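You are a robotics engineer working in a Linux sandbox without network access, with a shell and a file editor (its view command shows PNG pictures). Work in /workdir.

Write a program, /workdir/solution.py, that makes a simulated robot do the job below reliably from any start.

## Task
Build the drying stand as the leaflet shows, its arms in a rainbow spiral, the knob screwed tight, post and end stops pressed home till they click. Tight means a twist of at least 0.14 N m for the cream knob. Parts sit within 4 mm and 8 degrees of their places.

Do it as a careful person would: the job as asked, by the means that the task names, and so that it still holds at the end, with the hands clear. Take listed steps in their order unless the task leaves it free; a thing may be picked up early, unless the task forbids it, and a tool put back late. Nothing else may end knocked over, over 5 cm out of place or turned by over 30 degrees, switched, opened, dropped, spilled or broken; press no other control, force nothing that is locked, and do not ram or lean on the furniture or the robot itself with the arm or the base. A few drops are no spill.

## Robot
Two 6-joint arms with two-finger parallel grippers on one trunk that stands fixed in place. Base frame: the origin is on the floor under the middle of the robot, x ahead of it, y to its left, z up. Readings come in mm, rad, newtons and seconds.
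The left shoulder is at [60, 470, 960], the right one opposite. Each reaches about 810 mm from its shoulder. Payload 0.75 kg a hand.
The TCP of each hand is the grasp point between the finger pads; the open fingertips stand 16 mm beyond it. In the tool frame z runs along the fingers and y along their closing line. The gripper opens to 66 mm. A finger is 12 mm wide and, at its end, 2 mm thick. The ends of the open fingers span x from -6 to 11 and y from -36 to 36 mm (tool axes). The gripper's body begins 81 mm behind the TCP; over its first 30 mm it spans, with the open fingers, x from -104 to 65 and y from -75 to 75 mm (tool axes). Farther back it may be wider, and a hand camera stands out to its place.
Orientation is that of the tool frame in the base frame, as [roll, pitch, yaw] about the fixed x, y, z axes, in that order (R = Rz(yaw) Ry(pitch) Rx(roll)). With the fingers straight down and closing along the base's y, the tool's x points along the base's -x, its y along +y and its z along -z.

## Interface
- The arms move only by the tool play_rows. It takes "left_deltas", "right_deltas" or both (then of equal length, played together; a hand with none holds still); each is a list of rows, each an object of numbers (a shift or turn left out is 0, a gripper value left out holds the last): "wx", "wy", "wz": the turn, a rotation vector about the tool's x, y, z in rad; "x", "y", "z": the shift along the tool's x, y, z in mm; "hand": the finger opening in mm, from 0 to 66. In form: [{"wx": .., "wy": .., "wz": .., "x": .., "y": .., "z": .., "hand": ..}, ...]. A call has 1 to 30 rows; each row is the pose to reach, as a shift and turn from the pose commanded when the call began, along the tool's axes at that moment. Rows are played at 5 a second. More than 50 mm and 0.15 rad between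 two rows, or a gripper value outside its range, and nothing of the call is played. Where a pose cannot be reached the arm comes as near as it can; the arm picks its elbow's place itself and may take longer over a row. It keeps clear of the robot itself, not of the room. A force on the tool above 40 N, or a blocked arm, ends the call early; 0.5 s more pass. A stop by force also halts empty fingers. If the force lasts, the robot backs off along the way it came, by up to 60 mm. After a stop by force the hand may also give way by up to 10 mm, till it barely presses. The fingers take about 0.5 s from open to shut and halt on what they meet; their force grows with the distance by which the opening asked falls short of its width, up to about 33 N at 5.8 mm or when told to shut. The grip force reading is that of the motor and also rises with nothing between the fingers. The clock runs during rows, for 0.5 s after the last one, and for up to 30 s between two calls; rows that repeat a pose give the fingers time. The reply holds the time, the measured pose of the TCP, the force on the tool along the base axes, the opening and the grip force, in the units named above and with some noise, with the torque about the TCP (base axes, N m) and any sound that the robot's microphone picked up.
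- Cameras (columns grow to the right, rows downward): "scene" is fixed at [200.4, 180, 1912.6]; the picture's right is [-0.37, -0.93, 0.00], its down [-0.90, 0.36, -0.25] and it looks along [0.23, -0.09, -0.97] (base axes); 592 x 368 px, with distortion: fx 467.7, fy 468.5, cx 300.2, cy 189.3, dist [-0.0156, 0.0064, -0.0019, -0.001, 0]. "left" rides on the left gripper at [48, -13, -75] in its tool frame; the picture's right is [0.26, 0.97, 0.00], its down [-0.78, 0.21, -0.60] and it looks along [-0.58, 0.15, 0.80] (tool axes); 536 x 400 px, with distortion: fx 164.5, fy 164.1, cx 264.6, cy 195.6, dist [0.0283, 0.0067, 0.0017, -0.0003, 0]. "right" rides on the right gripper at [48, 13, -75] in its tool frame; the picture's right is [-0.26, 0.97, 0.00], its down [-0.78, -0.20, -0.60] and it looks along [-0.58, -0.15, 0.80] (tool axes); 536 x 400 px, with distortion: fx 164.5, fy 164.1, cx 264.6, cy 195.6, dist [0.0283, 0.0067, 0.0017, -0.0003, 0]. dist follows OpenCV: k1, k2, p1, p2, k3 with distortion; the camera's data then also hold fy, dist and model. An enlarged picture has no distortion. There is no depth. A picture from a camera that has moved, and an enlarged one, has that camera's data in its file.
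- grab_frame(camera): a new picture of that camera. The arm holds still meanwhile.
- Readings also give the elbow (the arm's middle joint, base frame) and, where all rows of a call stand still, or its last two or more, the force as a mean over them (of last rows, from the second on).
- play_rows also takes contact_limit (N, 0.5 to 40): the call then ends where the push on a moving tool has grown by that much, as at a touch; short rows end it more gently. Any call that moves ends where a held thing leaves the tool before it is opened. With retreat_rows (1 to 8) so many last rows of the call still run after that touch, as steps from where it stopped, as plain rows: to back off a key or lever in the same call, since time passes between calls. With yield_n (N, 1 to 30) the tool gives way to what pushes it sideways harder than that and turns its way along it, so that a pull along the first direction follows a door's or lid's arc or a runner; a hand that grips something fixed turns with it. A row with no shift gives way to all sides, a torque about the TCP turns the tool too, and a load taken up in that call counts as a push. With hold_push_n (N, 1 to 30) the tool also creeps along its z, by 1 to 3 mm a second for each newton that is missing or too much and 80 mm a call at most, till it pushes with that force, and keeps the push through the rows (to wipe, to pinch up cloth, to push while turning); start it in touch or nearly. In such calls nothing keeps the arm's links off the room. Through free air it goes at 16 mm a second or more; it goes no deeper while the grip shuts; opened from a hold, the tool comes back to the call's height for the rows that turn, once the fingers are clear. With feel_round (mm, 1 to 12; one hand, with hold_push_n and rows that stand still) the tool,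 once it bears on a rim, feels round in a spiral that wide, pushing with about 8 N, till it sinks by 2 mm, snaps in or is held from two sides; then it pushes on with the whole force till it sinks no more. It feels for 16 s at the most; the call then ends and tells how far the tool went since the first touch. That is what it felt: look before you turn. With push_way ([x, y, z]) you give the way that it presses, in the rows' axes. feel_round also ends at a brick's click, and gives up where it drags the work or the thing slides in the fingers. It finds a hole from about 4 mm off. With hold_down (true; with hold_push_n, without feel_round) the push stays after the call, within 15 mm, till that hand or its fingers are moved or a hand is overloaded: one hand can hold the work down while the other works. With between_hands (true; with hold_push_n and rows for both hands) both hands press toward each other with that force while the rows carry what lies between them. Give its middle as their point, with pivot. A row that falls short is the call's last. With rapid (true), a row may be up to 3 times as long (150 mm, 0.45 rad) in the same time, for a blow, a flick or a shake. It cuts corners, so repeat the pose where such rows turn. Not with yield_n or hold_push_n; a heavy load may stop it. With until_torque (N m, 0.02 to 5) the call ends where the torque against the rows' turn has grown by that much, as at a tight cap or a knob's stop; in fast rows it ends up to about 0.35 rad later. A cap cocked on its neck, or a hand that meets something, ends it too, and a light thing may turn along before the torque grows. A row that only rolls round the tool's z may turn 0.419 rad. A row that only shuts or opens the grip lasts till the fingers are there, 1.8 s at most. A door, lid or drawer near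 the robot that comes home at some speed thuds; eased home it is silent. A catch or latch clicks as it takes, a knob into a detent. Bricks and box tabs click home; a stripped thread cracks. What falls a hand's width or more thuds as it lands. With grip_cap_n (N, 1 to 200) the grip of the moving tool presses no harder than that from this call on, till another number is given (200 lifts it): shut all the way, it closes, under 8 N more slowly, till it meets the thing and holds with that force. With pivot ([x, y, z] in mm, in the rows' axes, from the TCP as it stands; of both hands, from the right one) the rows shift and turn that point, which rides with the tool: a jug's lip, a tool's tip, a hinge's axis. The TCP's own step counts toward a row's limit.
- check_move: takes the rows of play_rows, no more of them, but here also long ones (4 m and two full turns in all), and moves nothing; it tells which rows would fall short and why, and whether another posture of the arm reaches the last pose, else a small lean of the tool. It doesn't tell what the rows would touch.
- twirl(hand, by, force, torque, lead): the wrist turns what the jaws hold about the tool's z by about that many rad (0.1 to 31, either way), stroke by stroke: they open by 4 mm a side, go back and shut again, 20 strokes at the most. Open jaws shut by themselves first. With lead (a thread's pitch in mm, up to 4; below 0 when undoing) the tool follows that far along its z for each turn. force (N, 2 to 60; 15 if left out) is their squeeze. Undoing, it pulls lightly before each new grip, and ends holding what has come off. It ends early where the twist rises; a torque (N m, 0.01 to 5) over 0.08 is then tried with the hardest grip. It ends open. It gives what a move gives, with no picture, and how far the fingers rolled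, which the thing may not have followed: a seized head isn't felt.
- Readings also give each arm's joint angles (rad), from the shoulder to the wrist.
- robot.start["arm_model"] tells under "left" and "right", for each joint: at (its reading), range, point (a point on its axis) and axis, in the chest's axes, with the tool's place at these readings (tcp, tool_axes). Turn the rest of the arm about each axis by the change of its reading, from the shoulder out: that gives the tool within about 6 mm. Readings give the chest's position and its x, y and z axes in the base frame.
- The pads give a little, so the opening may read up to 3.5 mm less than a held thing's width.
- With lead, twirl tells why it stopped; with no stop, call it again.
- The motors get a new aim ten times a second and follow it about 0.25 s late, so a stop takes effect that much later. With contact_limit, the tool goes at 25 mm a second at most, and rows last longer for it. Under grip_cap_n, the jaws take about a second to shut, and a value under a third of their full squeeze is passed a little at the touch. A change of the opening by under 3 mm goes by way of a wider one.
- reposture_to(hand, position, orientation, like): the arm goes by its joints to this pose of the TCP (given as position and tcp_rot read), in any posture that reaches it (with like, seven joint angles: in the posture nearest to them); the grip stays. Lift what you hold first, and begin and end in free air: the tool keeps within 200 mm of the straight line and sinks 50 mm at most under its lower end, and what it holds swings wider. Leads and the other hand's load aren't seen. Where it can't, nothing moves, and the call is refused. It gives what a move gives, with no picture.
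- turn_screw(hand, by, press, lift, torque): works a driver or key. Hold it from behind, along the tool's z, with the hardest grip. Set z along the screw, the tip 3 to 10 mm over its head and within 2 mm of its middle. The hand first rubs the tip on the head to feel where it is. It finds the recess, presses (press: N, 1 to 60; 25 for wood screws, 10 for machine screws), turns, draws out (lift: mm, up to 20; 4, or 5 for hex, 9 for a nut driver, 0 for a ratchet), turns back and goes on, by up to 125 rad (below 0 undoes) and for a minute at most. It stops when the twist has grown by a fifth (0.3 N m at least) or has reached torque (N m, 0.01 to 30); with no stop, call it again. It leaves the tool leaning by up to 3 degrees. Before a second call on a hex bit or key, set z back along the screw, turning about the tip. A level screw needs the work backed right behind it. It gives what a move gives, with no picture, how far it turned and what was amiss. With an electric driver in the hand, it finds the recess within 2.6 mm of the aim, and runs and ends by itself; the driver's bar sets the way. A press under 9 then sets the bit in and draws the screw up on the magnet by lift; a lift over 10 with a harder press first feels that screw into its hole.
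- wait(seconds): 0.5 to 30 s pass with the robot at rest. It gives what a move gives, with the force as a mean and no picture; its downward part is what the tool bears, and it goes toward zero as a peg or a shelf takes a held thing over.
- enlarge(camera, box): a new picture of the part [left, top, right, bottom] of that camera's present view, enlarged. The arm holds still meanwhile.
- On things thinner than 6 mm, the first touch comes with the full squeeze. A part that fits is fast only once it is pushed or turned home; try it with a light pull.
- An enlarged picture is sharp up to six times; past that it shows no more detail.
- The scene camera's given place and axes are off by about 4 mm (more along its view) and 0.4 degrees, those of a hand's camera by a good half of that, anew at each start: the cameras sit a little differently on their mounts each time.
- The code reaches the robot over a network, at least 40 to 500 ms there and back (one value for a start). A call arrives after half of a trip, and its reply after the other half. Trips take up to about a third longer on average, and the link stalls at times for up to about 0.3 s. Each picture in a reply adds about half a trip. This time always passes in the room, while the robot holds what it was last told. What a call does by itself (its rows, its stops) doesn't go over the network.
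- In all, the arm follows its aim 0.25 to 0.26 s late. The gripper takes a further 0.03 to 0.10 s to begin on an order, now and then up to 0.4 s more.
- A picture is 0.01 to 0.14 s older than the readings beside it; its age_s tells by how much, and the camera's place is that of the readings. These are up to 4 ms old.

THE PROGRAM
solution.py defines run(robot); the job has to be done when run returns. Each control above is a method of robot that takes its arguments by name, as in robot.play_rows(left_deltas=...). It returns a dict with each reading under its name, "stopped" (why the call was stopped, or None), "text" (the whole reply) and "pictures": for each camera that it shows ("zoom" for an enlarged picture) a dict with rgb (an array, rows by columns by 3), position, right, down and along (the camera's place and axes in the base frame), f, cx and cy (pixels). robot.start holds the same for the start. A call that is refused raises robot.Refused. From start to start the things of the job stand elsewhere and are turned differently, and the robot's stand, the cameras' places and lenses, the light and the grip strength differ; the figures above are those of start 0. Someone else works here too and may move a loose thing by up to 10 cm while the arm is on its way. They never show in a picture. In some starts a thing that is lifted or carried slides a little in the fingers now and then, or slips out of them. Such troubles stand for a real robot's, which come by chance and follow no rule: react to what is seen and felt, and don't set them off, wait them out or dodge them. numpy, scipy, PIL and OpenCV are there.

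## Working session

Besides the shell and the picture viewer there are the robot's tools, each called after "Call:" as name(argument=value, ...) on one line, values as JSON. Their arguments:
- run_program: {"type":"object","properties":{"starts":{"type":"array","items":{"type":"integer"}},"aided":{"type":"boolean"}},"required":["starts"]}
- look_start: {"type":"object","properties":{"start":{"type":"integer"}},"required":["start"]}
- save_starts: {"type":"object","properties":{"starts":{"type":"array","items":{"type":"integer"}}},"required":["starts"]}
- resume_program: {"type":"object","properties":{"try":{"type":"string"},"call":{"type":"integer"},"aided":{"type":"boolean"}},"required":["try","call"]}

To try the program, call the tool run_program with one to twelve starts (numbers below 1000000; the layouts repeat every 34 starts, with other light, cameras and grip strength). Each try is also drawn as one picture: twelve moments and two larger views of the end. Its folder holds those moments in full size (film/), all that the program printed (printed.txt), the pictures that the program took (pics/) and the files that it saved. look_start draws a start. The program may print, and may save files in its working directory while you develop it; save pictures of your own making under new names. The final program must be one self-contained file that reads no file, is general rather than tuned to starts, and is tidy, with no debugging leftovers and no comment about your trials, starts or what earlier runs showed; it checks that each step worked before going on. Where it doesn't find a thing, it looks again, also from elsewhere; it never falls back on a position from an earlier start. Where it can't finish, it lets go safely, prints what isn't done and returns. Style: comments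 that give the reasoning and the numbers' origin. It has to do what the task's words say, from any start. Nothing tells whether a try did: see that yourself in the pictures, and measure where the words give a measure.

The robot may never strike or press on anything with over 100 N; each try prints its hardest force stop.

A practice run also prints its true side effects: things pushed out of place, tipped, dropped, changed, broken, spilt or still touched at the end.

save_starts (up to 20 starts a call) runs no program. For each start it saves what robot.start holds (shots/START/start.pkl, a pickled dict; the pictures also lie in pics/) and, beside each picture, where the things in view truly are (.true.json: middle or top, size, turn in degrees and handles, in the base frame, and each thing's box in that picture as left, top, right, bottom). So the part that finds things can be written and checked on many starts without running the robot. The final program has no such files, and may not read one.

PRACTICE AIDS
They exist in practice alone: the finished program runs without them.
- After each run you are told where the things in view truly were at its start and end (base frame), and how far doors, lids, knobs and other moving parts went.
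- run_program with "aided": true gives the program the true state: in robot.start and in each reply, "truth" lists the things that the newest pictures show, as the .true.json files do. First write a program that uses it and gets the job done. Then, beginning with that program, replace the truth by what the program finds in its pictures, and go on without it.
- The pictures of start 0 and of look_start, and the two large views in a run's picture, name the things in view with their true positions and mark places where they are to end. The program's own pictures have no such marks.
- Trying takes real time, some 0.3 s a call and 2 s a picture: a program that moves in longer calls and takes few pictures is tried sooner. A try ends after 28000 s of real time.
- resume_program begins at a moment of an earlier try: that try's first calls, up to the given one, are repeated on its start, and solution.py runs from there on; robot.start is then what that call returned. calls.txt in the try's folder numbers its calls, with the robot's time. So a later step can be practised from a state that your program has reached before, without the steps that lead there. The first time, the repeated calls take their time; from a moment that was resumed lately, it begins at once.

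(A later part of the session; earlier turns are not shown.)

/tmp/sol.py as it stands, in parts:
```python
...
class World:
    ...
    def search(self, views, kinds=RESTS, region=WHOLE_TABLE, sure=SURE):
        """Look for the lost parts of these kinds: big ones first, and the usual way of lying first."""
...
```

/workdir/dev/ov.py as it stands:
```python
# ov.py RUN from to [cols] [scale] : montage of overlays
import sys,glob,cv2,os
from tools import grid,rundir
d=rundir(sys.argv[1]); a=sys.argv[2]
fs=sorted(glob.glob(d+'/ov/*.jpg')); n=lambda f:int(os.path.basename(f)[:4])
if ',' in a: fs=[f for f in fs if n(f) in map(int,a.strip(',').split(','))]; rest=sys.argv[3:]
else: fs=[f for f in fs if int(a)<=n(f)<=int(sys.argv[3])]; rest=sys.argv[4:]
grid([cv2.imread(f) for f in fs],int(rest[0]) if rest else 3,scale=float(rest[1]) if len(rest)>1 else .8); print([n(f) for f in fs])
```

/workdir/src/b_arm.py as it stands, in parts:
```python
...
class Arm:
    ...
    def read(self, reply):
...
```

```bash
cd /workdir; ./lg 067_start2 744 1700 | grep -v "look_at\|hold\|base\|enter\|fetch\|closed\|gap" | awk '/tighten/{printf "%s ", $4 $5; t=1; next} {if(t)print ""; t=0; print}' | sed 's/\[[-0-9.]*\([-0-9]\)/ /g' | cut -c1-220 | head -90; for s in 5 7 11; do echo; echo == $s; grep "tighten\|stroke\|  knob \|reseat\|pop" runs/067_start$s/log.txt | cut -c1-100 | tail -n +16 | head -24; done
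```

```text
 744   knob 0.76   0.5 -2.0]
 753 REPLY stopped in row 3 (right hand): the torque grew by the amount asked
 753   stroke True -2.21 -0.19   0.5 -0.1] 30.10 []
 756   knob 0.71   0.5 -2.0]
 ]  ]  ]  ]  ]  ]  ]  ] 
 771 STEP red arm's stop
 777 found foot 0.73   -503.6 730.2] 0.01
 777 stand 0.58   -0.2 -0.0] 1.69
 806   seated   0.2 -0.1 -0.1 -0.0 0.3]
 806 pinch red arm's stop 0.91 300 3   33.3 110.9 -69.8 77.3 53.7]
 814 REPLY  heard: snap
 814   pinched 32.50   2.8 -2.5] ['snap']
 816 STEP orange arm's stop
 845   seated   -0.5 -0.6 -0.0 -0.1 -1.7]
 845 pinch orange arm's stop 0.93 300 3   18.5 137.2 -69.8 74.8 65.5]
 852   alone 0.54
 853 REPLY  heard: pop, snap
 853   pinched 33.90   0.1 -2.5] ['pop', 'snap']
 867   knob 0.81   -0.1 -1.9]
 876 REPLY  heard: snap
 877    reseat   0.2 19.3] ['snap']
 880   knob 0.79   0.6 -1.9]
 ]  ]  ]  ]  ]  ]  ]  ]  ]  ]  ]  ] 
 902   knob 0.71   0.8 -1.9]
 909 REPLY stopped in row 13 (right hand): the torque grew by the amount asked heard: pop
 909   stroke True 0.33 -0.08   0.6 -0.2] 31.10 ['pop']
 912   knob 0.79   -0.1 -2.3]
 918 REPLY  heard: snap
 918    reseat   -0.5 15.8] ['snap']
 919 REPLY  heard: pop
 921   knob 0.76   0.7 -2.3]
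 926 REPLY  heard: snap
 ]  ]  ]  ]  ]  ]  ]  ]  ]  ]  ]  ] 
 940 REPLY  heard: pop
 942   knob 0.72   0.7 -2.2]
 947 REPLY  heard: snap
 ]  ]  ]  ]  ]  ]  ]  ]  ]  ]  ]  ]  ]  ]  ]  ]  ]  ]  ]  ]  ]  ]  ]  ]  ]  ]  ]  ]  ]  ] 
 979 REPLY  heard: pop
 981   knob 0.74   0.6 -2.3]
 988 REPLY  heard: snap
 ]  ]  ]  ]  ]  ]  ]  ]  ]  ]  ]  ]  ]  ]  ]  ]  ]  ]  ]  ]  ]  ]  ]  ]  ]  ]  ]  ] 
1017 REPLY  heard: pop
1020   knob 0.82   0.2 -2.4]
1027 REPLY  heard: snap
1027    reseat   0.3 18.3] ['snap']
1028 REPLY  heard: pop
1030   knob 0.76   0.6 -2.5]
1035 REPLY  heard: snap
 ]  ]  ]  ]  ]  ]  ]  ]  ]  ]  ]  ]  ]  ]  ]  ]  ]  ] 
1055 REPLY  heard: pop
1056 STEP yellow arm's stop
1062 found foot 0.69   -503.5 729.1] 0.01
1062 stand 0.56   -0.1 -0.0] -4.60
1097   seated   0.4 -1.1 0.2 0.2 0.2]
1097 pinch yellow arm's stop 0.83 60 9   18.9 129.3 57.7 81.6 -58.8]
1107 REPLY  heard: snap
1107   pinched 33.20   -1.9 -2.4] ['snap']
1124   knob 0.80   -0.2 -1.4]
1132 REPLY  heard: snap
1132    reseat   0.1 14.2] ['snap']
1133 REPLY  heard: pop
1135   knob 0.73   0.7 -2.5]
1145 REPLY  heard: snap
 ]  ]  ]  ]  ]  ]  ]  ]  ]  ]  ]  ]  ]  ]  ]  ]  ]  ]  ]  ]  ]  ]  ]  ]  ]  ]  ]  ]  ]  ] 
1176 REPLY  heard: pop
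1179   knob 0.85   0.3 -2.4]
1188 REPLY  heard: snap
1189    reseat   -1.3 14.9] ['snap']
1190 REPLY  heard: pop
1192   knob 0.73   0.9 -2.3]
1198 REPLY  heard: snap
 ]  ]  ]  ]  ]  ]  ]  ]  ]  ]  ]  ]  ]  ]  ]  ]  ]  ]  ]  ]  ]  ]  ]  ]  ]  ]  ]  ]  ] 
1229 REPLY  heard: pop
1230 STEP green arm's stop
1236 found foot 0.77   -503.6 729.6] 0.01
1236 stand 0.55   -0.0 -0.0] -0.35
1267   seated   -1.4 -0.5 0.1 0.0 2.5]
1267 pinch green arm's stop 0.83 45 9   23.4 114.8 68.5 76.2 -45.2]
1274   alone 0.65
1275 REPLY  heard: snap
1275   pinched 33.20   -0.3 -2.1] ['snap']
1286   knob 0.84   -0.9 -1.4]
1289 REPLY  heard: snap
1289    reseat   0.0 14.5] ['snap']
1290 REPLY  heard: pop
1292   knob 0.73   0.1 -2.4]
1296 REPLY  heard: snap
 ]  ]  ]  ]  ]  ]  ]  ]  ]  ]  ]  ] 
1310 REPLY  heard: pop
1312   knob 0.74   0.5 -2.4]

== 5
 767    tighten -2.70 [0.0 6.0] [0.0 0.2 20.2]
 768    tighten -2.70 [6.0 17.0] [-1.7 1.2 16.7]
 769    tighten -2.70 [17.0 17.0] [-0.5 0.1 18.6]
 770    tighten -2.70 [17.0 15.0] [-0.7 -0.2 17.8]
 771    tighten -2.69 [15.0 22.0] [0.0 0.2 17.2]
 899 REPLY  heard: pop
 981   knob 0.72 [-0.6 0.6 -0.6]
 990    reseat [-1.6 0.0 18.8] []
 992    reseat [1.2 -1.5 19.7] ['snap']
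 995   knob 0.73 [-0.6 -0.2 -0.4]
1001   stroke False 2.69 0.15 [8.1 -2.2 3.7] 25.40 []
1004   knob 0.71 [-1.0 -1.8 -1.2]
1015   stroke True -2.56 -0.15 [-2.6 0.7 -0.4] 31.20 []
1018   knob 0.72 [-1.0 -1.8 -1.2]
1025    tighten -2.71 [0.0 -3.0] [1.6 0.1 18.0]
1026    tighten -2.69 [-3.0 3.0] [0.6 -0.2 17.0]
1027    tighten -2.69 [3.0 9.0] [2.8 -0.9 17.2]
1028    tighten -2.68 [9.0 1.0] [1.7 0.1 16.7]
1029    tighten -2.66 [1.0 8.0] [1.0 -1.5 16.8]
1030    tighten -2.65 [8.0 10.0] [1.0 0.3 15.6]
1031    tighten -2.65 [10.0 8.0] [2.5 -1.0 15.8]
1032    tighten -2.64 [8.0 15.0] [-1.0 0.1 15.6]
1033    tighten -2.64 [15.0 13.0] [-0.2 0.6 15.7]
1034    tighten -2.63 [13.0 24.0] [2.4 0.0 14.5]

== 7
 792   stroke True -1.95 -0.14 [-1.1 0.7 0.0] 31.40 []
 795   knob 0.70 [-1.4 0.4 -0.6]
 801    tighten -2.71 [0.0 8.5] [2.1 -0.5 20.7]
 802    tighten -2.71 [8.5 15.5] [2.2 -0.3 19.3]
 803    tighten -2.71 [15.5 5.5] [1.5 -0.7 20.4]
 804    tighten -2.70 [5.5 25.5] [-0.4 -0.2 17.0]
 805 REPLY  heard: pop
 805    tighten -2.68 [25.5 -3.5] [-0.4 -0.1 19.2]
 809   knob 0.76 [-1.4 -0.4 -1.0]
 814    reseat [-0.1 -0.1 16.5] []
 816    reseat [-2.3 -0.1 16.0] ['snap']
 819   knob 0.73 [-1.5 0.4 -0.7]
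 826   stroke True -0.22 -0.21 [2.4 -0.8 1.3] 31.70 []
 829   knob 0.72 [-1.7 0.3 -1.1]
 837    tighten -2.69 [0.0 5.5] [-4.1 0.6 17.1]
 838    tighten -2.68 [5.5 10.5] [-4.3 0.3 14.9]
 839    tighten -2.67 [10.5 15.5] [-3.1 1.0 15.4]
 840    tighten -2.67 [15.5 11.5] [-3.4 0.2 16.6]
 841    tighten -2.66 [11.5 11.5] [-2.2 0.9 15.1]
 842    tighten -2.66 [11.5 11.5] [-4.2 1.0 16.1]
 843    tighten -2.65 [11.5 17.5] [0.0 0.3 15.5]
 844    tighten -2.65 [17.5 15.5] [-0.3 0.6 16.1]
1131 REPLY  heard: snap, pop
1131   pinched 33.00 [2.4 1.6 0.7] ['snap', 'pop']

== 11
 735   knob 0.77 [-0.7 0.2 -0.3]
 738    reseat [0.3 0.8 15.5] []
 740    reseat [-3.1 0.9 16.2] ['snap']
 743   knob 0.77 [-0.5 1.0 -0.5]
 750   stroke True 1.99 -0.12 [0.3 -0.2 -0.4] 31.60 []
 753   knob 0.78 [-0.5 1.0 -1.4]
 760    tighten -2.70 [0.0 4.0] [-0.9 0.4 20.1]
 761 REPLY  heard: pop
 761    tighten -2.68 [4.0 -2.0] [-0.3 0.8 19.8]
 765   knob 0.79 [-0.3 0.3 -1.3]
 768    reseat [-1.3 0.9 17.0] []
 770    reseat [-3.6 0.5 18.7] []
 772    reseat [-3.5 0.5 19.0] ['snap']
 775   knob 0.83 [-0.6 1.0 -1.3]
 780 REPLY stopped in row 3 (right hand): the torque grew by the amount asked heard: pop
 780   stroke True -2.15 -0.09 [-1.2 0.7 1.2] 31.30 ['pop']
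 783   knob 0.75 [-0.1 0.1 -1.3]
 787    reseat [-0.9 0.7 15.5] []
 789    reseat [1.2 1.2 16.6] []
 791    reseat [1.4 -0.4 18.4] []
 793    reseat [0.3 -0.2 18.6] []
 795    reseat [1.9 -0.6 19.1] ['snap']
 798   knob 0.77 [-0.3 0.8 -1.2]
 803 REPLY stopped in row 9 (right hand): the torque grew by the amount asked heard: pop
```

```bash
cd /workdir; cat > kt <<'E'
#!/usr/bin/env python3
import sys,re
out=[];first=True
for l in open(f'/workdir/runs/{sys.argv[1]}/log.txt'):
    t=l.replace('[',' ').replace(']',' ').split()
    if len(t)<2 or not t[0].isdigit() or int(t[0])<int(sys.argv[2]) or len(sys.argv)>3 and int(t[0])>int(sys.argv[3]): continue
    if t[1]=='knob': out.append(f'\n{t[0]} K({t[3]} {t[4]} {t[5]})'); first=True
    elif t[1]=='tighten': out.append((f'T@{t[2]} ' if first else '')+f'{float(t[4]):.0f}'); last=t[2]; first=False
    elif t[1]=='stroke': out.append(f'S{t[2][0]} q{t[3]} M{t[4]} op{t[8]}')
    elif t[1]=='reseat': out.append('R')
    elif t[1]=='REPLY' and 'heard' in l: out.append('<'+l.split('heard:')[1].strip()+'>')
    elif t[1]=='pinched': out.append('PINCH')
    elif t[1]=='TROUBLE': out.append('!'+' '.join(t[2:8]))
print(' '.join(out))
E
chmod +x kt; ./kt 067_start2 736 1320; ./kt 067_start11 690;  ./kt 067_start7 770; ./kt 067_start5 740
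```

```text
736 K(-1.3 0.4 -1.3) SF q2.70 M0.09 op31.10 
744 K(-1.3 0.5 -2.0) ST q-2.21 M-0.19 op30.10 
756 K(-1.1 0.5 -2.0) T@-2.68 10 11 5 14 16 6 15 18 <snap> PINCH <pop, snap> PINCH 
867 K(0.3 -0.1 -1.9) <snap> R 
880 K(-0.8 0.6 -1.9) T@-2.68 -1 -1 -1 0 3 0 -1 -2 2 0 -1 1 
902 K(-1.0 0.8 -1.9) <pop> ST q0.33 M-0.08 op31.10 
912 K(-0.5 -0.1 -2.3) <snap> R <pop> 
921 K(-0.8 0.7 -2.3) <snap> T@-2.68 0 3 6 1 -4 -4 -6 0 1 3 6 7 <pop> 
942 K(-0.9 0.7 -2.2) <snap> T@-2.70 -1 2 6 12 8 4 10 5 7 6 4 -1 4 0 -8 -8 -10 -5 0 0 -5 0 5 10 15 6 8 11 13 12 <pop> 
981 K(-1.1 0.6 -2.3) <snap> T@-2.69 1 1 10 8 10 6 5 6 5 4 6 -11 -9 -8 -5 0 4 6 6 0 4 3 5 9 10 17 16 21 <pop> 
1020 K(-0.7 0.2 -2.4) <snap> R <pop> 
1030 K(-0.6 0.6 -2.5) <snap> T@-2.68 1 11 5 3 0 0 -3 -2 -4 0 3 5 10 7 15 16 10 22 <pop> <snap> PINCH 
1124 K(0.3 -0.2 -1.4) <snap> R <pop> 
1135 K(-0.6 0.7 -2.5) <snap> T@-2.69 -2 0 2 10 13 8 9 8 5 2 2 4 -8 -4 -13 -6 -8 -2 1 1 -2 -1 1 -5 4 1 1 12 10 14 <pop> 
1179 K(-0.6 0.3 -2.4) <snap> R <pop> 
1192 K(-0.8 0.9 -2.3) <snap> T@-2.69 -2 13 10 7 12 8 9 6 3 7 5 10 6 8 8 1 3 6 10 11 13 5 12 14 14 21 16 13 16 <pop> <snap> PINCH 
1286 K(-0.0 -0.9 -1.4) <snap> R <pop> 
1292 K(1.0 0.1 -2.4) <snap> T@-2.67 2 5 4 7 4 2 -3 4 2 -3 3 3 <pop> 
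1312 K(0.3 0.5 -2.4) <snap> <pop> ST q-1.96 M-0.06 op31.80 
1320 K(0.0 0.5 -2.3)

691 K(-0.2 0.9 4.4) SF q2.69 M0.09 op31.60 
701 K(-0.3 0.8 3.6) SF q2.69 M0.13 op31.90 
709 K(-0.4 0.7 2.6) SF q2.69 M0.08 op31.00 
719 K(-0.6 0.9 1.3) SF q2.69 M0.09 op31.30 
726 K(-0.5 1.1 0.3) <pop> ST q1.31 M-0.05 op31.60 
735 K(-0.7 0.2 -0.3) R <snap> R 
743 K(-0.5 1.0 -0.5) ST q1.99 M-0.12 op31.60 
753 K(-0.5 1.0 -1.4) T@-2.70 4 <pop> -2 
765 K(-0.3 0.3 -1.3) R R <snap> R 
775 K(-0.6 1.0 -1.3) <pop> ST q-2.15 M-0.09 op31.30 
783 K(-0.1 0.1 -1.3) R R R R <snap> R 
798 K(-0.3 0.8 -1.2) <pop> ST q-0.86 M-0.07 op31.30 
806 K(-0.7 -0.3 -1.3) R R R R R R <snap> R 
825 K(-0.8 0.7 -1.0) <pop> ST q1.20 M-0.07 op30.20 
834 K(-1.0 -0.8 -1.2) R R R R R R R R <snap> R 
860 K(-0.6 0.8 -0.8) <pop> <snap> ST q-0.36 M-0.16 op31.60 
868 K(-0.6 1.1 -1.6) T@-2.70 18 15 17 20 16 <snap> PINCH <snap> PINCH <snap> PINCH <snap, pop> PINCH 
1057 K(-1.1 -1.6 0.0) R R R R R R <snap> R 
1076 K(-1.1 -0.6 -0.9) <pop> ST q-2.18 M-0.05 op31.60 
1083 K(-1.5 -2.0 -1.0) R <snap> R 
1092 K(-0.9 -0.5 -0.8) ST q-0.53 M-0.17 op31.90 
1102 K(-1.0 -0.5 -1.4) T@-2.69 2 3 4 6 12 11 16 9 14 18 14 9 29 !the blue arm's stop doesn't go <snap> PINCH <snap> PINCH

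770 K(-1.2 0.5 1.3) SF q2.69 M0.09 op31.70 
778 K(-1.0 0.5 0.3) SF q2.69 M0.13 op31.40 
786 K(-1.3 0.7 -0.6) ST q-1.95 M-0.14 op31.40 
795 K(-1.4 0.4 -0.6) T@-2.71 8 16 6 26 <pop> -4 
809 K(-1.4 -0.4 -1.0) R <snap> R 
819 K(-1.5 0.4 -0.7) ST q-0.22 M-0.21 op31.70 
829 K(-1.7 0.3 -1.1) T@-2.69 6 10 16 12 12 12 18 16 <snap> PINCH !Traceback (most recent call last): <snap> PINCH !the yellow arm's stop doesn't go !the seat of the yellow arm's <snap> PINCH !the green arm's stop doesn't go <snap> PINCH <snap, pop> PINCH 
1145 K(1.1 0.3 -1.6) R <snap> R 
1155 K(1.1 0.9 -1.0) ST q-1.60 M-0.10 op31.40 
1163 K(1.0 0.7 -1.4) T@-2.69 6 8 12 18 18 12 10 18 <snap, pop> PINCH 
1236 K(1.3 -1.1 -1.3) R R <snap> R 
1251 K(1.7 -0.8 -1.2) <pop> ST q-1.68 M-0.17 op31.40 
1260 K(0.7 -1.8 -1.3) R R <snap> R 
1276 K(1.4 -0.7 -1.0) <pop> ST q-2.03 M-0.05 op31.40 
1285 K(0.9 -1.3 -1.3) R R <snap> R 
1297 K(1.5 -0.7 -1.1) <pop> ST q-0.98 M-0.06 op29.70 
1309 K(0.2 -1.2 -1.4) R <snap> R 
1319 K(1.5 -0.8 -1.0) ST q-2.34 M-0.15 op31.40 
1330 K(1.6 -0.6 -1.2) T@-2.70 12 10 8 12 20 10 16 10 14 14 14 8 12 18

742 K(-1.3 0.0 1.0) SF q2.69 M0.12 op31.40 
750 K(-1.2 0.3 0.3) ST q2.08 M-0.14 op31.40 
761 K(-1.4 -0.1 -0.7) T@-2.70 6 17 17 15 22 <snap> PINCH <snap> PINCH !Traceback (most recent call last): <pop> <thud> !the yellow arm's stop is not !the yellow arm's stop is out !the yellow arm's stop is out !the yellow arm's stop is out !the yellow arm's stop is out <snap> PINCH 
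981 K(-0.6 0.6 -0.6) R <snap> R 
995 K(-0.6 -0.2 -0.4) SF q2.69 M0.15 op25.40 
1004 K(-1.0 -1.8 -1.2) ST q-2.56 M-0.15 op31.20 
1018 K(-1.0 -1.8 -1.2) T@-2.71 -3 3 9 1 8 10 8 15 13 24 15 <snap> PINCH <snap> PINCH !the yellow arm's stop is out !the yellow arm's stop is out !the yellow arm's stop is out !the yellow arm's stop is out !the yellow arm's stop is out !the yellow arm's stop is out
```

```bash
cd /workdir; grep -v "^\s*[0-9]* *move\|settle" runs/067_start2/log.txt | awk '$1>=877 && $1<=912' | cut -c1-110
```

```text
 877    reseat [1.1 0.2 19.3] ['snap']
 880   knob 0.79 [-0.8 0.6 -1.9]
 887    tighten -2.68 [0.0 -1.0] [2.7 0.0 19.6]
 888    tighten -2.66 [-1.0 -1.0] [0.1 0.4 18.4]
 889    tighten -2.65 [-1.0 -1.0] [0.7 0.5 17.4]
 890    tighten -2.64 [-1.0 0.0] [0.6 -0.4 18.1]
 891    tighten -2.63 [0.0 3.0] [-0.3 -1.0 17.8]
 892    tighten -2.62 [3.0 0.0] [-0.4 -0.4 17.1]
 893    tighten -2.60 [0.0 -1.0] [-0.6 0.7 17.1]
 894    tighten -2.59 [-1.0 -2.0] [-0.4 -0.1 17.2]
 895    tighten -2.58 [-2.0 2.0] [-0.8 -0.6 17.5]
 896    tighten -2.57 [2.0 0.0] [3.8 -0.9 18.2]
 897    tighten -2.56 [0.0 -1.0] [1.9 -0.2 17.4]
 898    tighten -2.55 [-1.0 1.0] [0.8 -0.8 17.5]
 902   knob 0.71 [-1.0 0.8 -1.9]
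 909 REPLY stopped in row 13 (right hand): the torque grew by the amount asked heard: pop
 909   stroke True 0.33 -0.08 [-0.4 0.6 -0.2] 31.10 ['pop']
 912   knob 0.79 [-0.5 -0.1 -2.3]
```

```bash
cd /workdir; cat > /tmp/p.py <<'E'
import glob,re
for f in sorted(glob.glob('/workdir/runs/058_*/log.txt')+glob.glob('/workdir/runs/067_*/log.txt')):
    L=open(f).read().split('\n'); out=False
    for i,l in enumerate(L):
        if 'heard' in l and ('pop' in l or 'snap' in l) and 'pinched' not in L[i+1]: out=l.strip().endswith('pop')
        if re.match(r'\s*\d+ pinch ',l):
            t=l.split('stop ')[1].split(); j=i+1; st=la=None; P=[]
            while j<len(L) and not re.search('STEP|TROUBLE|  knob| pinch ',L[j]):
                if 'settle' in L[j] and not P: st=L[j].split('settle')[1]
                if 'look_at' in L[j] and not P: la=re.findall(r'\[.*?\]',L[j])[0]
                if 'pinched' in L[j]: P.append(L[j].split('pinched')[1])
                j+=1
            if P: print(f.split('/')[-2][:3],f.split('/')[-2][9:],l.split()[0],l.split()[2][:3],'OUT' if out else '   ','p',int(t[2])%6*5+10,'miss',st,'see',la,'|',*P)
E
python3 /tmp/p.py | sed "s/'//g"
```

```text
058 0 902 red     p 25 miss  [-0.6 -0.5 0.4] see [0.1 -0.0 -0.1] |  33.10 [1.6 1.2 -2.3] [snap]
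058 0 941 ora     p 20 miss  [0.4 1.0 0.2] see [-0.2 0.9 0.3] |  33.80 [0.8 -1.0 -1.1] [snap]
058 0 989 yel     p 25 miss  [-0.5 0.4 1.2] see [-0.2 -0.1 0.1] |  33.10 [-0.4 -1.8 -3.1] [snap]
058 0 1028 gre     p 25 miss  [1.1 0.0 -0.1] see [-0.3 -0.1 0.1] |  33.80 [-0.2 -0.4 0.4] [snap]
058 0 1068 blu     p 25 miss  [-0.0 -0.5 0.9] see [-0.5 -0.2 0.2] |  33.10 [-1.7 1.3 2.3] [snap]
058 0 1121 pur     p 25 miss  [0.1 -0.2 0.4] see [-0.1 0.2 -0.5] |  33.80 [0.8 0.4 -2.9] [snap]
058 1 831 red     p 25 miss  [0.9 0.1 0.6] see [0.2 -0.3 -0.1] |  33.20 [2.7 1.5 -2.8] [snap]
058 1 888 ora     p 25 miss  [-1.0 -0.2 -1.0] see [0.5 -0.8 -0.2] |  33.20 [1.9 0.8 -3.3] [snap]
058 1 925 yel     p 25 miss  [0.5 0.9 1.0] see [-0.8 -0.3 0.4] |  33.20 [-1.1 1.5 1.3] [snap, pop]
058 1 1002 gre     p 25 miss  [0.0 0.4 -0.6] see [0.1 -0.2 -0.0] |  33.20 [-0.8 0.9 1.2] [snap]
058 1 1039 blu     p 25 miss  [-0.4 0.6 0.3] see [0.1 -0.0 0.0] |  33.20 [2.1 -3.0 -1.3] [snap]
058 2 780 red     p 25 miss  [-0.3 -0.9 0.2] see [-0.0 -0.1 0.0] |  32.50 [1.9 2.3 -2.5] [snap]
058 2 818 ora     p 25 miss  [0.1 0.2 1.2] see [0.7 -0.4 -0.3] |  32.50 [-0.4 0.3 1.2] [snap, pop]
058 2 932 yel     p 25 miss  [-0.7 -0.5 -0.1] see [-0.5 -0.3 0.2] |  33.20 [2.0 -0.7 -1.5] [snap]
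058 2 987 gre     p 25 miss  [-0.1 -0.8 1.0] see [-0.5 -0.5 0.3] |  32.90 [2.2 -2.5 -1.9] [snap]
058 2 1025 blu     p 25 miss  [0.8 -0.5 0.5] see [-0.5 -0.7 0.2] |  32.50 [3.1 -2.3 -1.6] [snap]
058 3 968 red     p 25 miss  [1.2 0.2 0.1] see [0.2 0.0 -0.1] |  33.30 [-1.9 3.1 1.8] [snap]
058 3 1027 ora     p 25 miss  [-1.1 0.3 -0.2] see [-0.0 0.1 0.2] |  32.50 [-1.6 1.5 1.0] [snap]
058 3 1069 yel     p 30 miss  [0.4 -0.7 1.0] see [-0.0 -0.1 -0.1] |  32.50 [3.1 0.6 -2.0] [snap]
058 3 1124 gre     p 25 miss  [-0.1 -0.3 0.8] see [-0.3 0.3 0.2] |  33.30 [-2.0 -0.4 1.3] [snap]
058 3 1163 blu     p 25 miss  [0.2 1.0 -0.7] see [-0.5 1.0 0.0] |  32.20 [0.5 -1.0 1.1] [snap]
067 11 916 red     p 25 miss  [-0.7 -0.8 0.5] see [0.0 0.0 -0.0] |  33.10 [1.6 0.9 -2.7] [snap]
067 11 960 ora     p 25 miss  [0.1 -1.0 -0.4] see [0.3 -0.4 -0.2] |  33.90 [1.4 1.2 -2.4] [snap]
067 11 996 yel     p 25 miss  [0.5 0.1 1.2] see [-0.2 -0.1 0.1] |  33.60 [0.1 -1.2 -3.0] [snap]
067 11 1039 gre     p 25 miss  [0.6 -0.2 1.1] see [-0.8 -0.1 0.3] |  33.10 [-0.6 0.6 1.7] [snap, pop]
067 11 1169 blu     p 25 miss  [0.2 0.6 -0.4] see [-0.0 0.0 -0.0] |  33.60 [2.0 -3.0 -1.6] [snap]
067 11 1215 pur     p 25 miss  [-0.1 -0.3 0.1] see [-0.1 0.1 0.0] |  33.60 [1.8 0.3 -1.8] [snap]
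067 2 806 red     p 25 miss  [0.6 0.4 1.1] see [-0.8 0.5 0.1] |  32.50 [2.9 2.8 -2.5] [snap]
067 2 845 ora     p 25 miss  [-0.3 0.2 -1.0] see [-0.0 0.0 0.0] |  33.90 [-0.4 0.1 -2.5] [pop, snap]
067 2 1097 yel OUT p 25 miss  [-0.4 -1.0 -0.2] see [-0.1 -0.1 0.0] |  33.20 [2.1 -1.9 -2.4] [snap]
067 2 1267 gre OUT p 25 miss  [0.1 -0.2 0.9] see [-0.1 -0.1 0.1] |  33.20 [-0.0 -0.3 -2.1] [snap]
067 2 1483 blu OUT p 25 miss  [-0.0 0.6 -0.5] see [-0.6 -0.5 0.3] |  32.50 [-1.4 0.9 1.3] [snap]
067 2 1577 pur OUT p 25 miss  [-0.3 -0.3 1.2] see [-0.6 0.7 0.2] |  32.20 [4.6 2.4 -2.0] [snap]
067 5 816 red     p 25 miss  [0.2 0.6 0.3] see [-0.2 -0.0 0.1] |  33.20 [1.1 -3.5 -3.2] [snap]
067 5 854 ora     p 25 miss  [-3.9 -1.9 -0.6] see [-0.1 -0.1 0.1] |  34.20 [2.4 -2.4 -2.6] [snap]
067 5 960 gre OUT p 25 miss  [-1.0 0.4 1.0] see [-0.3 0.5 0.0] |  32.20 [-0.8 0.1 1.1] [snap]
067 5 1077 blu     p 25 miss  [-0.2 -0.7 0.3] see [-0.6 0.9 0.1] |  33.60 [-0.2 0.2 -1.3] [snap]
067 5 1123 pur     p 25 miss  [0.0 0.3 -0.5] see [-0.2 -0.1 -0.0] |  33.20 [0.3 -1.0 0.4] [snap]
067 7 887 red     p 25 miss  [-0.3 -0.4 1.1] see [-1.1 -0.4 0.5] |  33.00 [1.9 -0.9 -1.7] [snap]
067 7 941 ora     p 25 miss  [-0.3 0.5 -0.9] see [-0.1 -0.0 0.1] |  33.00 [2.0 -2.4 0.1] [snap]
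067 7 1028 yel     p 35 miss  [-0.6 -0.0 -0.7] see [-0.1 -0.2 0.1] |  31.40 [-2.8 1.0 -0.2] [snap]
067 7 1086 gre     p 25 miss  [0.9 0.4 0.7] see [-0.1 0.1 0.0] |  32.70 [-2.7 -1.4 1.7] [snap]
067 7 1122 blu     p 25 miss  [-0.9 0.7 1.0] see [0.1 -0.2 -0.0] |  33.00 [2.4 1.6 0.7] [snap, pop]
067 7 1215 pur     p 25 miss  [-0.5 0.2 -0.4] see [-0.4 -0.2 0.2] |  32.70 [0.5 -1.0 1.2] [snap, pop]
```

```bash
cd /workdir; ./lg 067_start6 543 580; echo; ./lg 067_start5 884 921;echo; ./lg 067_start19 504 524; echo; ./lg 067_start8 108 120; echo; ./lg 067_start18 476 492; cd dev; export PYTHONPATH=$PYTHONPATH:/workdir/src; python3 ov.py 067_start6 540 566
```

```text
 544   hold blue 0.76 [-0.7 -0.1 -0.0 0.2 0.0 0.1] 7.80
 545   base 0.58 0.43 [1.2 0.3 -0.6] [0.0 -0.2 -0.2]
 547    enter [1.0 -2.3 4.0] [-0.4 0.7 -0.7] [0.7 -0.1 2.3]
 548    enter [0.9 -1.2 3.5] [-0.9 1.6 -1.6] [1.0 0.0 2.5]
 549    enter [0.1 -0.5 0.1] [-0.5 2.2 -1.0] [1.2 -0.4 0.9]
 550    enter [-0.6 0.2 -3.5] [0.1 1.6 -0.0] [-1.7 -0.4 0.9]
 551    lower [0.8 -0.9 40.2] [-1.1 0.4 -2.4] [0.5 1.2 2.6]
 552    lower [3.2 -1.3 30.1] [-2.8 0.4 -4.4] [-6.0 2.9 8.5]
 553    lower [8.2 -2.6 13.8] [-6.3 1.4 -13.6] [-12.7 2.7 15.7]
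 554    lower [11.1 -2.6 7.7] [-6.6 0.9 -9.1] [-9.8 2.9 11.0]
 555    lower [11.2 -5.3 6.2] [-1.6 5.4 -4.6] [-4.3 -0.6 6.8]
 559   look_at blue 0.22 0.22 [1.6 -1.5 -5.4] [1.6 0.9 -3.2]
 559   alone 0.23
 559 TROUBLE the blue is not where it was
 565 on stand blue 0.31 [5.1 -2.9 31.4 0.0 0.1 0.1]
 575 rejected arm 0.49 [265.2 -359.1 745.4]
 575 rejected arm 0.47 [309.9 -358.6 741.4]
 575 rejected arm 0.47 [241.1 -352.9 740.4]
 575 rejected arm 0.44 [456.3 -364.5 744.6]

 885   look_at yellow arm's stop 0.62 0.50 [-0.0 0.1 0.1] [0.2 0.0 -0.3]
 886   closed 18.00
 888   hold yellow arm's stop 0.72 [-0.0 1.1 0.9 0.1 -0.9 -0.0] 18.00
 891   hold yellow arm's stop 0.74 [-0.1 -0.0 -0.4 -0.0 0.2 -0.0] 18.00
 892   base 0.62 0.62 [0.5 -1.0 -0.4] [1.3 -0.1 -0.5]
 894   hold yellow arm's stop 0.76 [0.4 0.0 -0.0 0.0 0.2 -0.0] 18.00
 895   base 0.51 0.43 [0.6 -1.0 -0.3] [1.3 -0.1 -0.5]
 897    enter [0.6 -3.6 4.0] [-1.1 3.4 -0.5] [3.5 -0.4 1.4]
 898    enter [-0.9 -1.2 -4.3] [-1.2 3.2 -2.3] [0.5 -0.2 1.8]
 899 REPLY  heard: pop
 899    enter [2.0 -0.5 -9.1] [0.5 3.2 -0.2] [-4.6 -0.8 2.0]
 900   gap 0.22 -1.23
 902 REPLY  heard: thud
 904   look_at yellow arm's stop 0.23 0.23 [-2.2 8.9 2.0] [-1.0 3.9 -0.3]
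 904   alone 0.23
 904 TROUBLE the yellow arm's stop is not where it was
 910 on stand yellow arm's stop 0.35 [-1.4 -1.6 2.3 -0.0 0.0 0.1]
 921 found yellow arm's stop 0.62 [628.8 -663.4 740.4] 90.01
 921 fetch yellow arm's stop None None
 921 TROUBLE the yellow arm's stop is out of reach

 504 TROUBLE the right hand was stopped: stopped in row 9 (right hand): the force on the tool changed by as much as was asked
 508   hold orange 0.81 [-0.4 -0.4 -1.0 -0.5 5.7 0.2] 7.70
 509   base 0.62 0.62 [2.2 -3.8 1.3] [-0.2 0.2 2.5]
 511   hold orange 0.85 [0.1 0.3 -0.7 0.5 -0.4 -0.3] 7.70
 512   base 0.64 0.59 [1.8 -4.4 -0.3] [-0.2 0.2 2.5]
 514    enter [-2.5 1.2 -0.9] [0.0 -0.1 0.1] [3.2 -0.4 1.9]
 515    enter [-3.9 -0.0 -5.5] [3.0 -0.6 3.0] [-6.2 2.5 -1.4]
 516    lower [-4.3 -0.4 89.4] [-4.0 0.3 -1.2] [8.1 -1.4 3.7]
 517    lower [0.1 0.4 79.5] [-1.0 1.2 -4.5] [0.5 -0.1 3.3]
 518    lower [0.5 0.1 56.2] [-0.5 0.2 -6.9] [-4.6 1.1 6.1]
 519    lower [1.1 -0.0 21.2] [-0.6 1.7 -5.2] [-6.8 1.2 7.0]
 520    lower [1.5 -0.3 1.4] [-1.1 0.4 -4.7] [-7.6 2.0 7.1]
 524   look_at orange 0.68 0.68 [1.2 2.5 -0.9] [2.0 1.1 2.7]
 524   seated [-0.1 0.4 0.8 1.5 1.8 2.7]
 524 STEP yellow
 524 fetch yellow None None
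 524 TROUBLE the yellow is out of reach

 114   look_at foot 0.88 0.86 [0.0 0.0 -0.1] [-0.0 -0.0 -0.2]
 115 REPLY stopped in row 1 (left hand): the force on the tool passed its limit at 40 N (the readings are from after the stop
 115   closed 34.30
 116 REPLY stopped in row 4 (left hand): the held thing left the tool
 116 TROUBLE the foot slipped from the fingers

 476    enter [-2.0 1.1 -5.7] [0.5 -1.2 0.7] [-5.8 1.2 -1.1]
 477    lower [-1.0 -0.2 89.9] [0.0 0.1 0.0] [6.7 -1.1 0.2]
 478    lower [0.4 -0.5 76.9] [-1.9 0.2 -2.7] [2.1 -0.4 3.8]
 479    lower [0.4 -0.5 47.3] [-1.2 -0.4 -1.9] [1.6 -0.7 2.3]
 480    lower [1.4 -0.6 11.2] [-1.0 0.4 -4.6] [1.5 -2.3 11.5]
 481    lower [2.0 -0.7 10.9] [-1.2 -0.1 -14.0] [-1.3 -1.7 24.1]
 482    lower [2.1 -0.4 10.5] [-1.1 0.8 -13.8] [-3.3 0.5 24.1]
 483    lower [2.1 -0.9 10.9] [-1.8 0.4 -14.1] [-9.6 0.2 19.4]
 484    lower [1.9 -0.7 10.6] [-0.6 0.5 -13.8] [-11.3 2.3 21.4]
 485    lower [2.2 -1.2 10.6] [-2.7 0.7 -14.3] [-11.1 0.8 20.8]
 486 REPLY  heard: pop
 486 TROUBLE the orange sticks on its way down
 488 REPLY  heard: thud, thud, thud
 490   hold orange 0.71 [-1.8 -0.2 0.8 -0.8 5.7 0.0] 7.80
 491   base 0.11 0.11 [-0.2 -3.9 -0.2] [-0.0 0.1 0.5]
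 491 TROUBLE the seat of the orange is not where it was
[541, 542, 544, 545, 559, 565]
```

View /tmp/a.png

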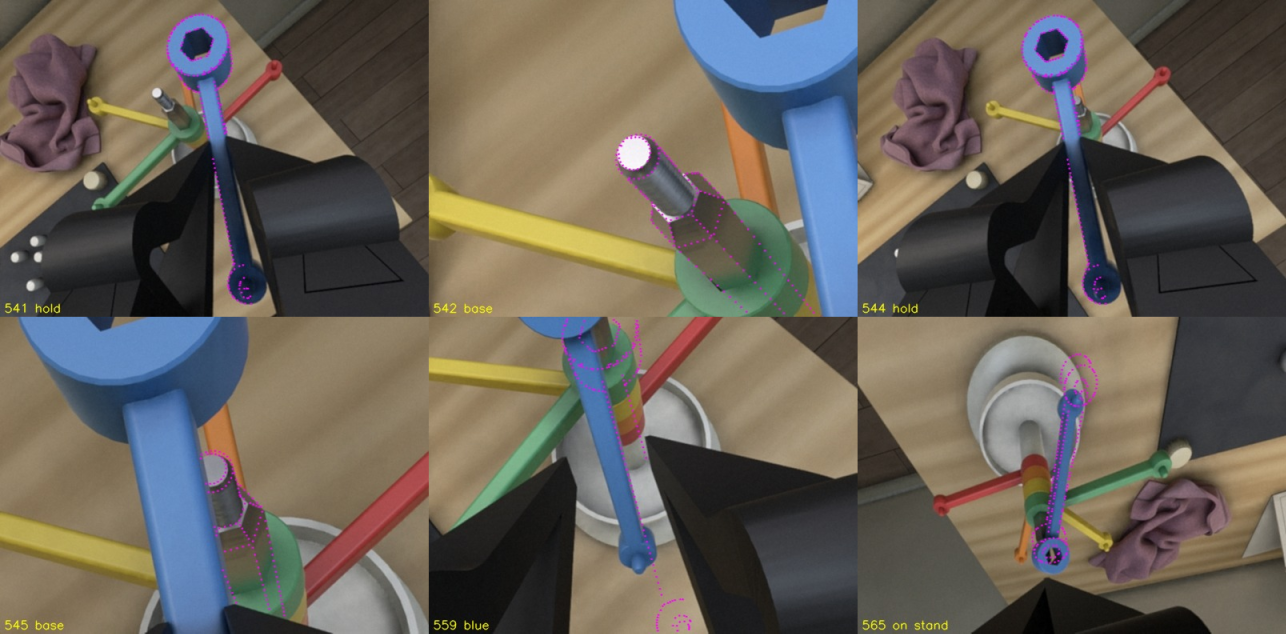

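```bash
cd /workdir; cat > /tmp/p.py <<'E'
import glob,re,numpy as np
for pat in ('058','067'):
  R=[];G=[]
  for f in sorted(glob.glob(f'/workdir/runs/{pat}_*/log.txt')):
    step=''
    for l in open(f):
        t=l.replace('[',' ').replace(']',' ').split()
        if len(t)>2 and t[1]=='STEP': step=t[2]
        if len(t)>2 and t[1]=='lower':
            v=list(map(float,t[2:11]))
            if v[2]>7: R.append((np.hypot(v[0],v[1]),v[5],v[8]))
            if pat=='058' and v[2]>7 and (v[5]<-3 or np.hypot(v[0],v[1])>2.5): print(f[14:26],step,l.strip())
        if len(t)>2 and t[1]=='gap': G.append(f'{t[2]}/{t[3]}')
  R=np.array(R); print(pat,len(R),np.percentile(R[:,0],[50,90,97]).round(1),np.percentile(R[:,1],[50,10,3]).round(1)); print(' '.join(G))
E
python3 /tmp/p.py; grep -h "look_at yellow" runs/067_start19/log.txt | tail -2;  ./lg 067_start7 440 470 | cut -c1-100; grep -h "^ *[0-9]* *hold" runs/058_*/log.txt runs/067_*/log.txt | awk '{for(i=3;i<=NF;i++) if($i ~ /^0\.[0-9][0-9]$/){ if($i<0.55) print; break}}' | cut -c1-90 | head
```

```text
058_start0/l sleeve 319    lower [-2.1 -1.9 167.6] [0.3 1.1 0.2] [0.0 -0.3 1.7]
058_start3/l red 358    lower [-0.7 -0.2 26.7] [-2.2 2.1 -3.5] [2.5 -0.4 2.5]
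058_start3/l purple 589    lower [0.1 0.0 11.4] [0.5 -0.3 -4.0] [-0.9 0.4 4.8]
058_start4/l purple 550    lower [0.6 0.0 10.1] [-0.4 -0.4 -3.1] [-1.3 -0.8 5.1]
058_start6/l blue 552    lower [-3.4 0.7 39.2] [0.0 0.3 0.0] [6.3 -0.3 -0.8]
058_start6/l blue 553    lower [-4.5 0.7 27.6] [-0.6 0.1 -6.5] [4.0 -0.9 2.0]
058_start6/l blue 569    lower [-2.8 0.6 33.7] [-0.5 -0.0 0.1] [5.6 -1.1 -0.4]
058_start6/l blue 570    lower [-3.7 0.6 19.8] [-0.6 0.2 -3.4] [2.6 -0.4 3.3]
058_start6/l blue 592    lower [-1.1 0.8 17.4] [1.2 -0.3 -8.9] [-0.4 -0.4 0.9]
058_start6/l blue 593    lower [-0.7 0.7 15.5] [1.1 -1.2 -12.1] [-2.4 -1.2 7.1]
058_start6/l blue 594    lower [-0.5 0.1 11.9] [0.6 1.7 -15.7] [-3.6 -3.6 13.1]
058_start6/l blue 595    lower [-0.0 3.0 12.1] [0.1 -3.0 -15.4] [-1.3 1.2 12.4]
058_start6/l blue 596    lower [-1.6 -0.4 11.6] [1.8 1.8 -14.7] [-3.5 -4.3 10.2]
058 226 [0.7 1.4 2.1] [-0.7 -2.  -3.6]
0.42/4.02 0.50/2.27 0.77/2.45 0.65/1.06 0.49/2.93 0.38/5.10 0.45/5.34 0.76/1.02 0.79/-1.13 0.51/1.21 0.42/5.64 0.76/-1.43 0.56/2.44 0.76/-1.56 0.44/2.92 0.41/4.93 0.51/2.79 0.53/-0.69 0.50/2.01 0.49/5.45 0.60/2.21
067 269 [1.2 3.4 8.5] [ -1.2  -5.5 -13.8]
0.54/-1.87 0.74/-0.96 0.73/0.15 0.59/-0.59 0.45/2.21 0.47/1.70 0.42/6.58 0.70/-0.83 0.60/-0.99 0.48/0.70 0.44/2.83 0.50/1.16 0.68/0.75 0.48/-2.55 0.22/-1.23 0.40/4.36 0.63/1.58 0.65/1.43 0.57/3.01 0.39/4.60 0.42/0.93 0.47/1.45 0.63/0.19 0.71/0.51
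 116   look_at yellow 0.78 0.76 [-0.1 0.0 0.1] [0.1 0.5 -0.0]
 127   look_at yellow 0.76 0.76 [-0.7 2.1 1.0] [-1.5 -2.1 0.3]
 440   look_at green 0.79 0.78 [0.0 -0.0 -0.2] [-0.1 -0.5 0.0]
 442   look_at green 0.75 0.70 [0.0 0.0 0.1] [0.6 1.4 0.0]
 443   closed 7.90
 445   hold green 0.79 [0.1 0.8 -0.1 1.0 -0.3 -0.1] 7.90
 447 REPLY stopped in row 1 (left hand): the held thing left the tool heard: thud
 447 TROUBLE the green slipped from the fingers
 457 found green 0.72 [376.1 62.2 735.2] 0.05
 457 fetch green 1.01 None
 459   look_at green 0.70 0.70 [0.0 -0.1 1.7] [-3.0 -1.3 -0.3]
 461   look_at green 0.65 0.68 [0.1 0.1 -1.3] [-0.0 -1.5 0.1]
 470   look_at green 0.65 0.64 [0.2 0.2 -1.1] [1.5 0.5 0.1]
 559   hold blue 0.40 [-0.9 -0.7 2.1 -0.8 -8.4 0.9] 7.80
 396   hold orange 0.40 [-2.7 3.3 -7.6 2.4 -5.7 -4.3] 7.80
 399   hold orange 0.34 [-4.6 3.9 -8.6 2.6 -6.5 -3.9] 7.80
 402   hold orange 0.37 [-4.8 3.8 -9.3 2.3 -6.8 -3.9] 7.80
 412   hold orange 0.34 [-5.6 3.2 -3.5 2.5 0.7 -2.7] 7.80
 415   hold orange 0.54 [-5.8 3.0 1.8 3.0 11.3 -2.9] 7.80
```

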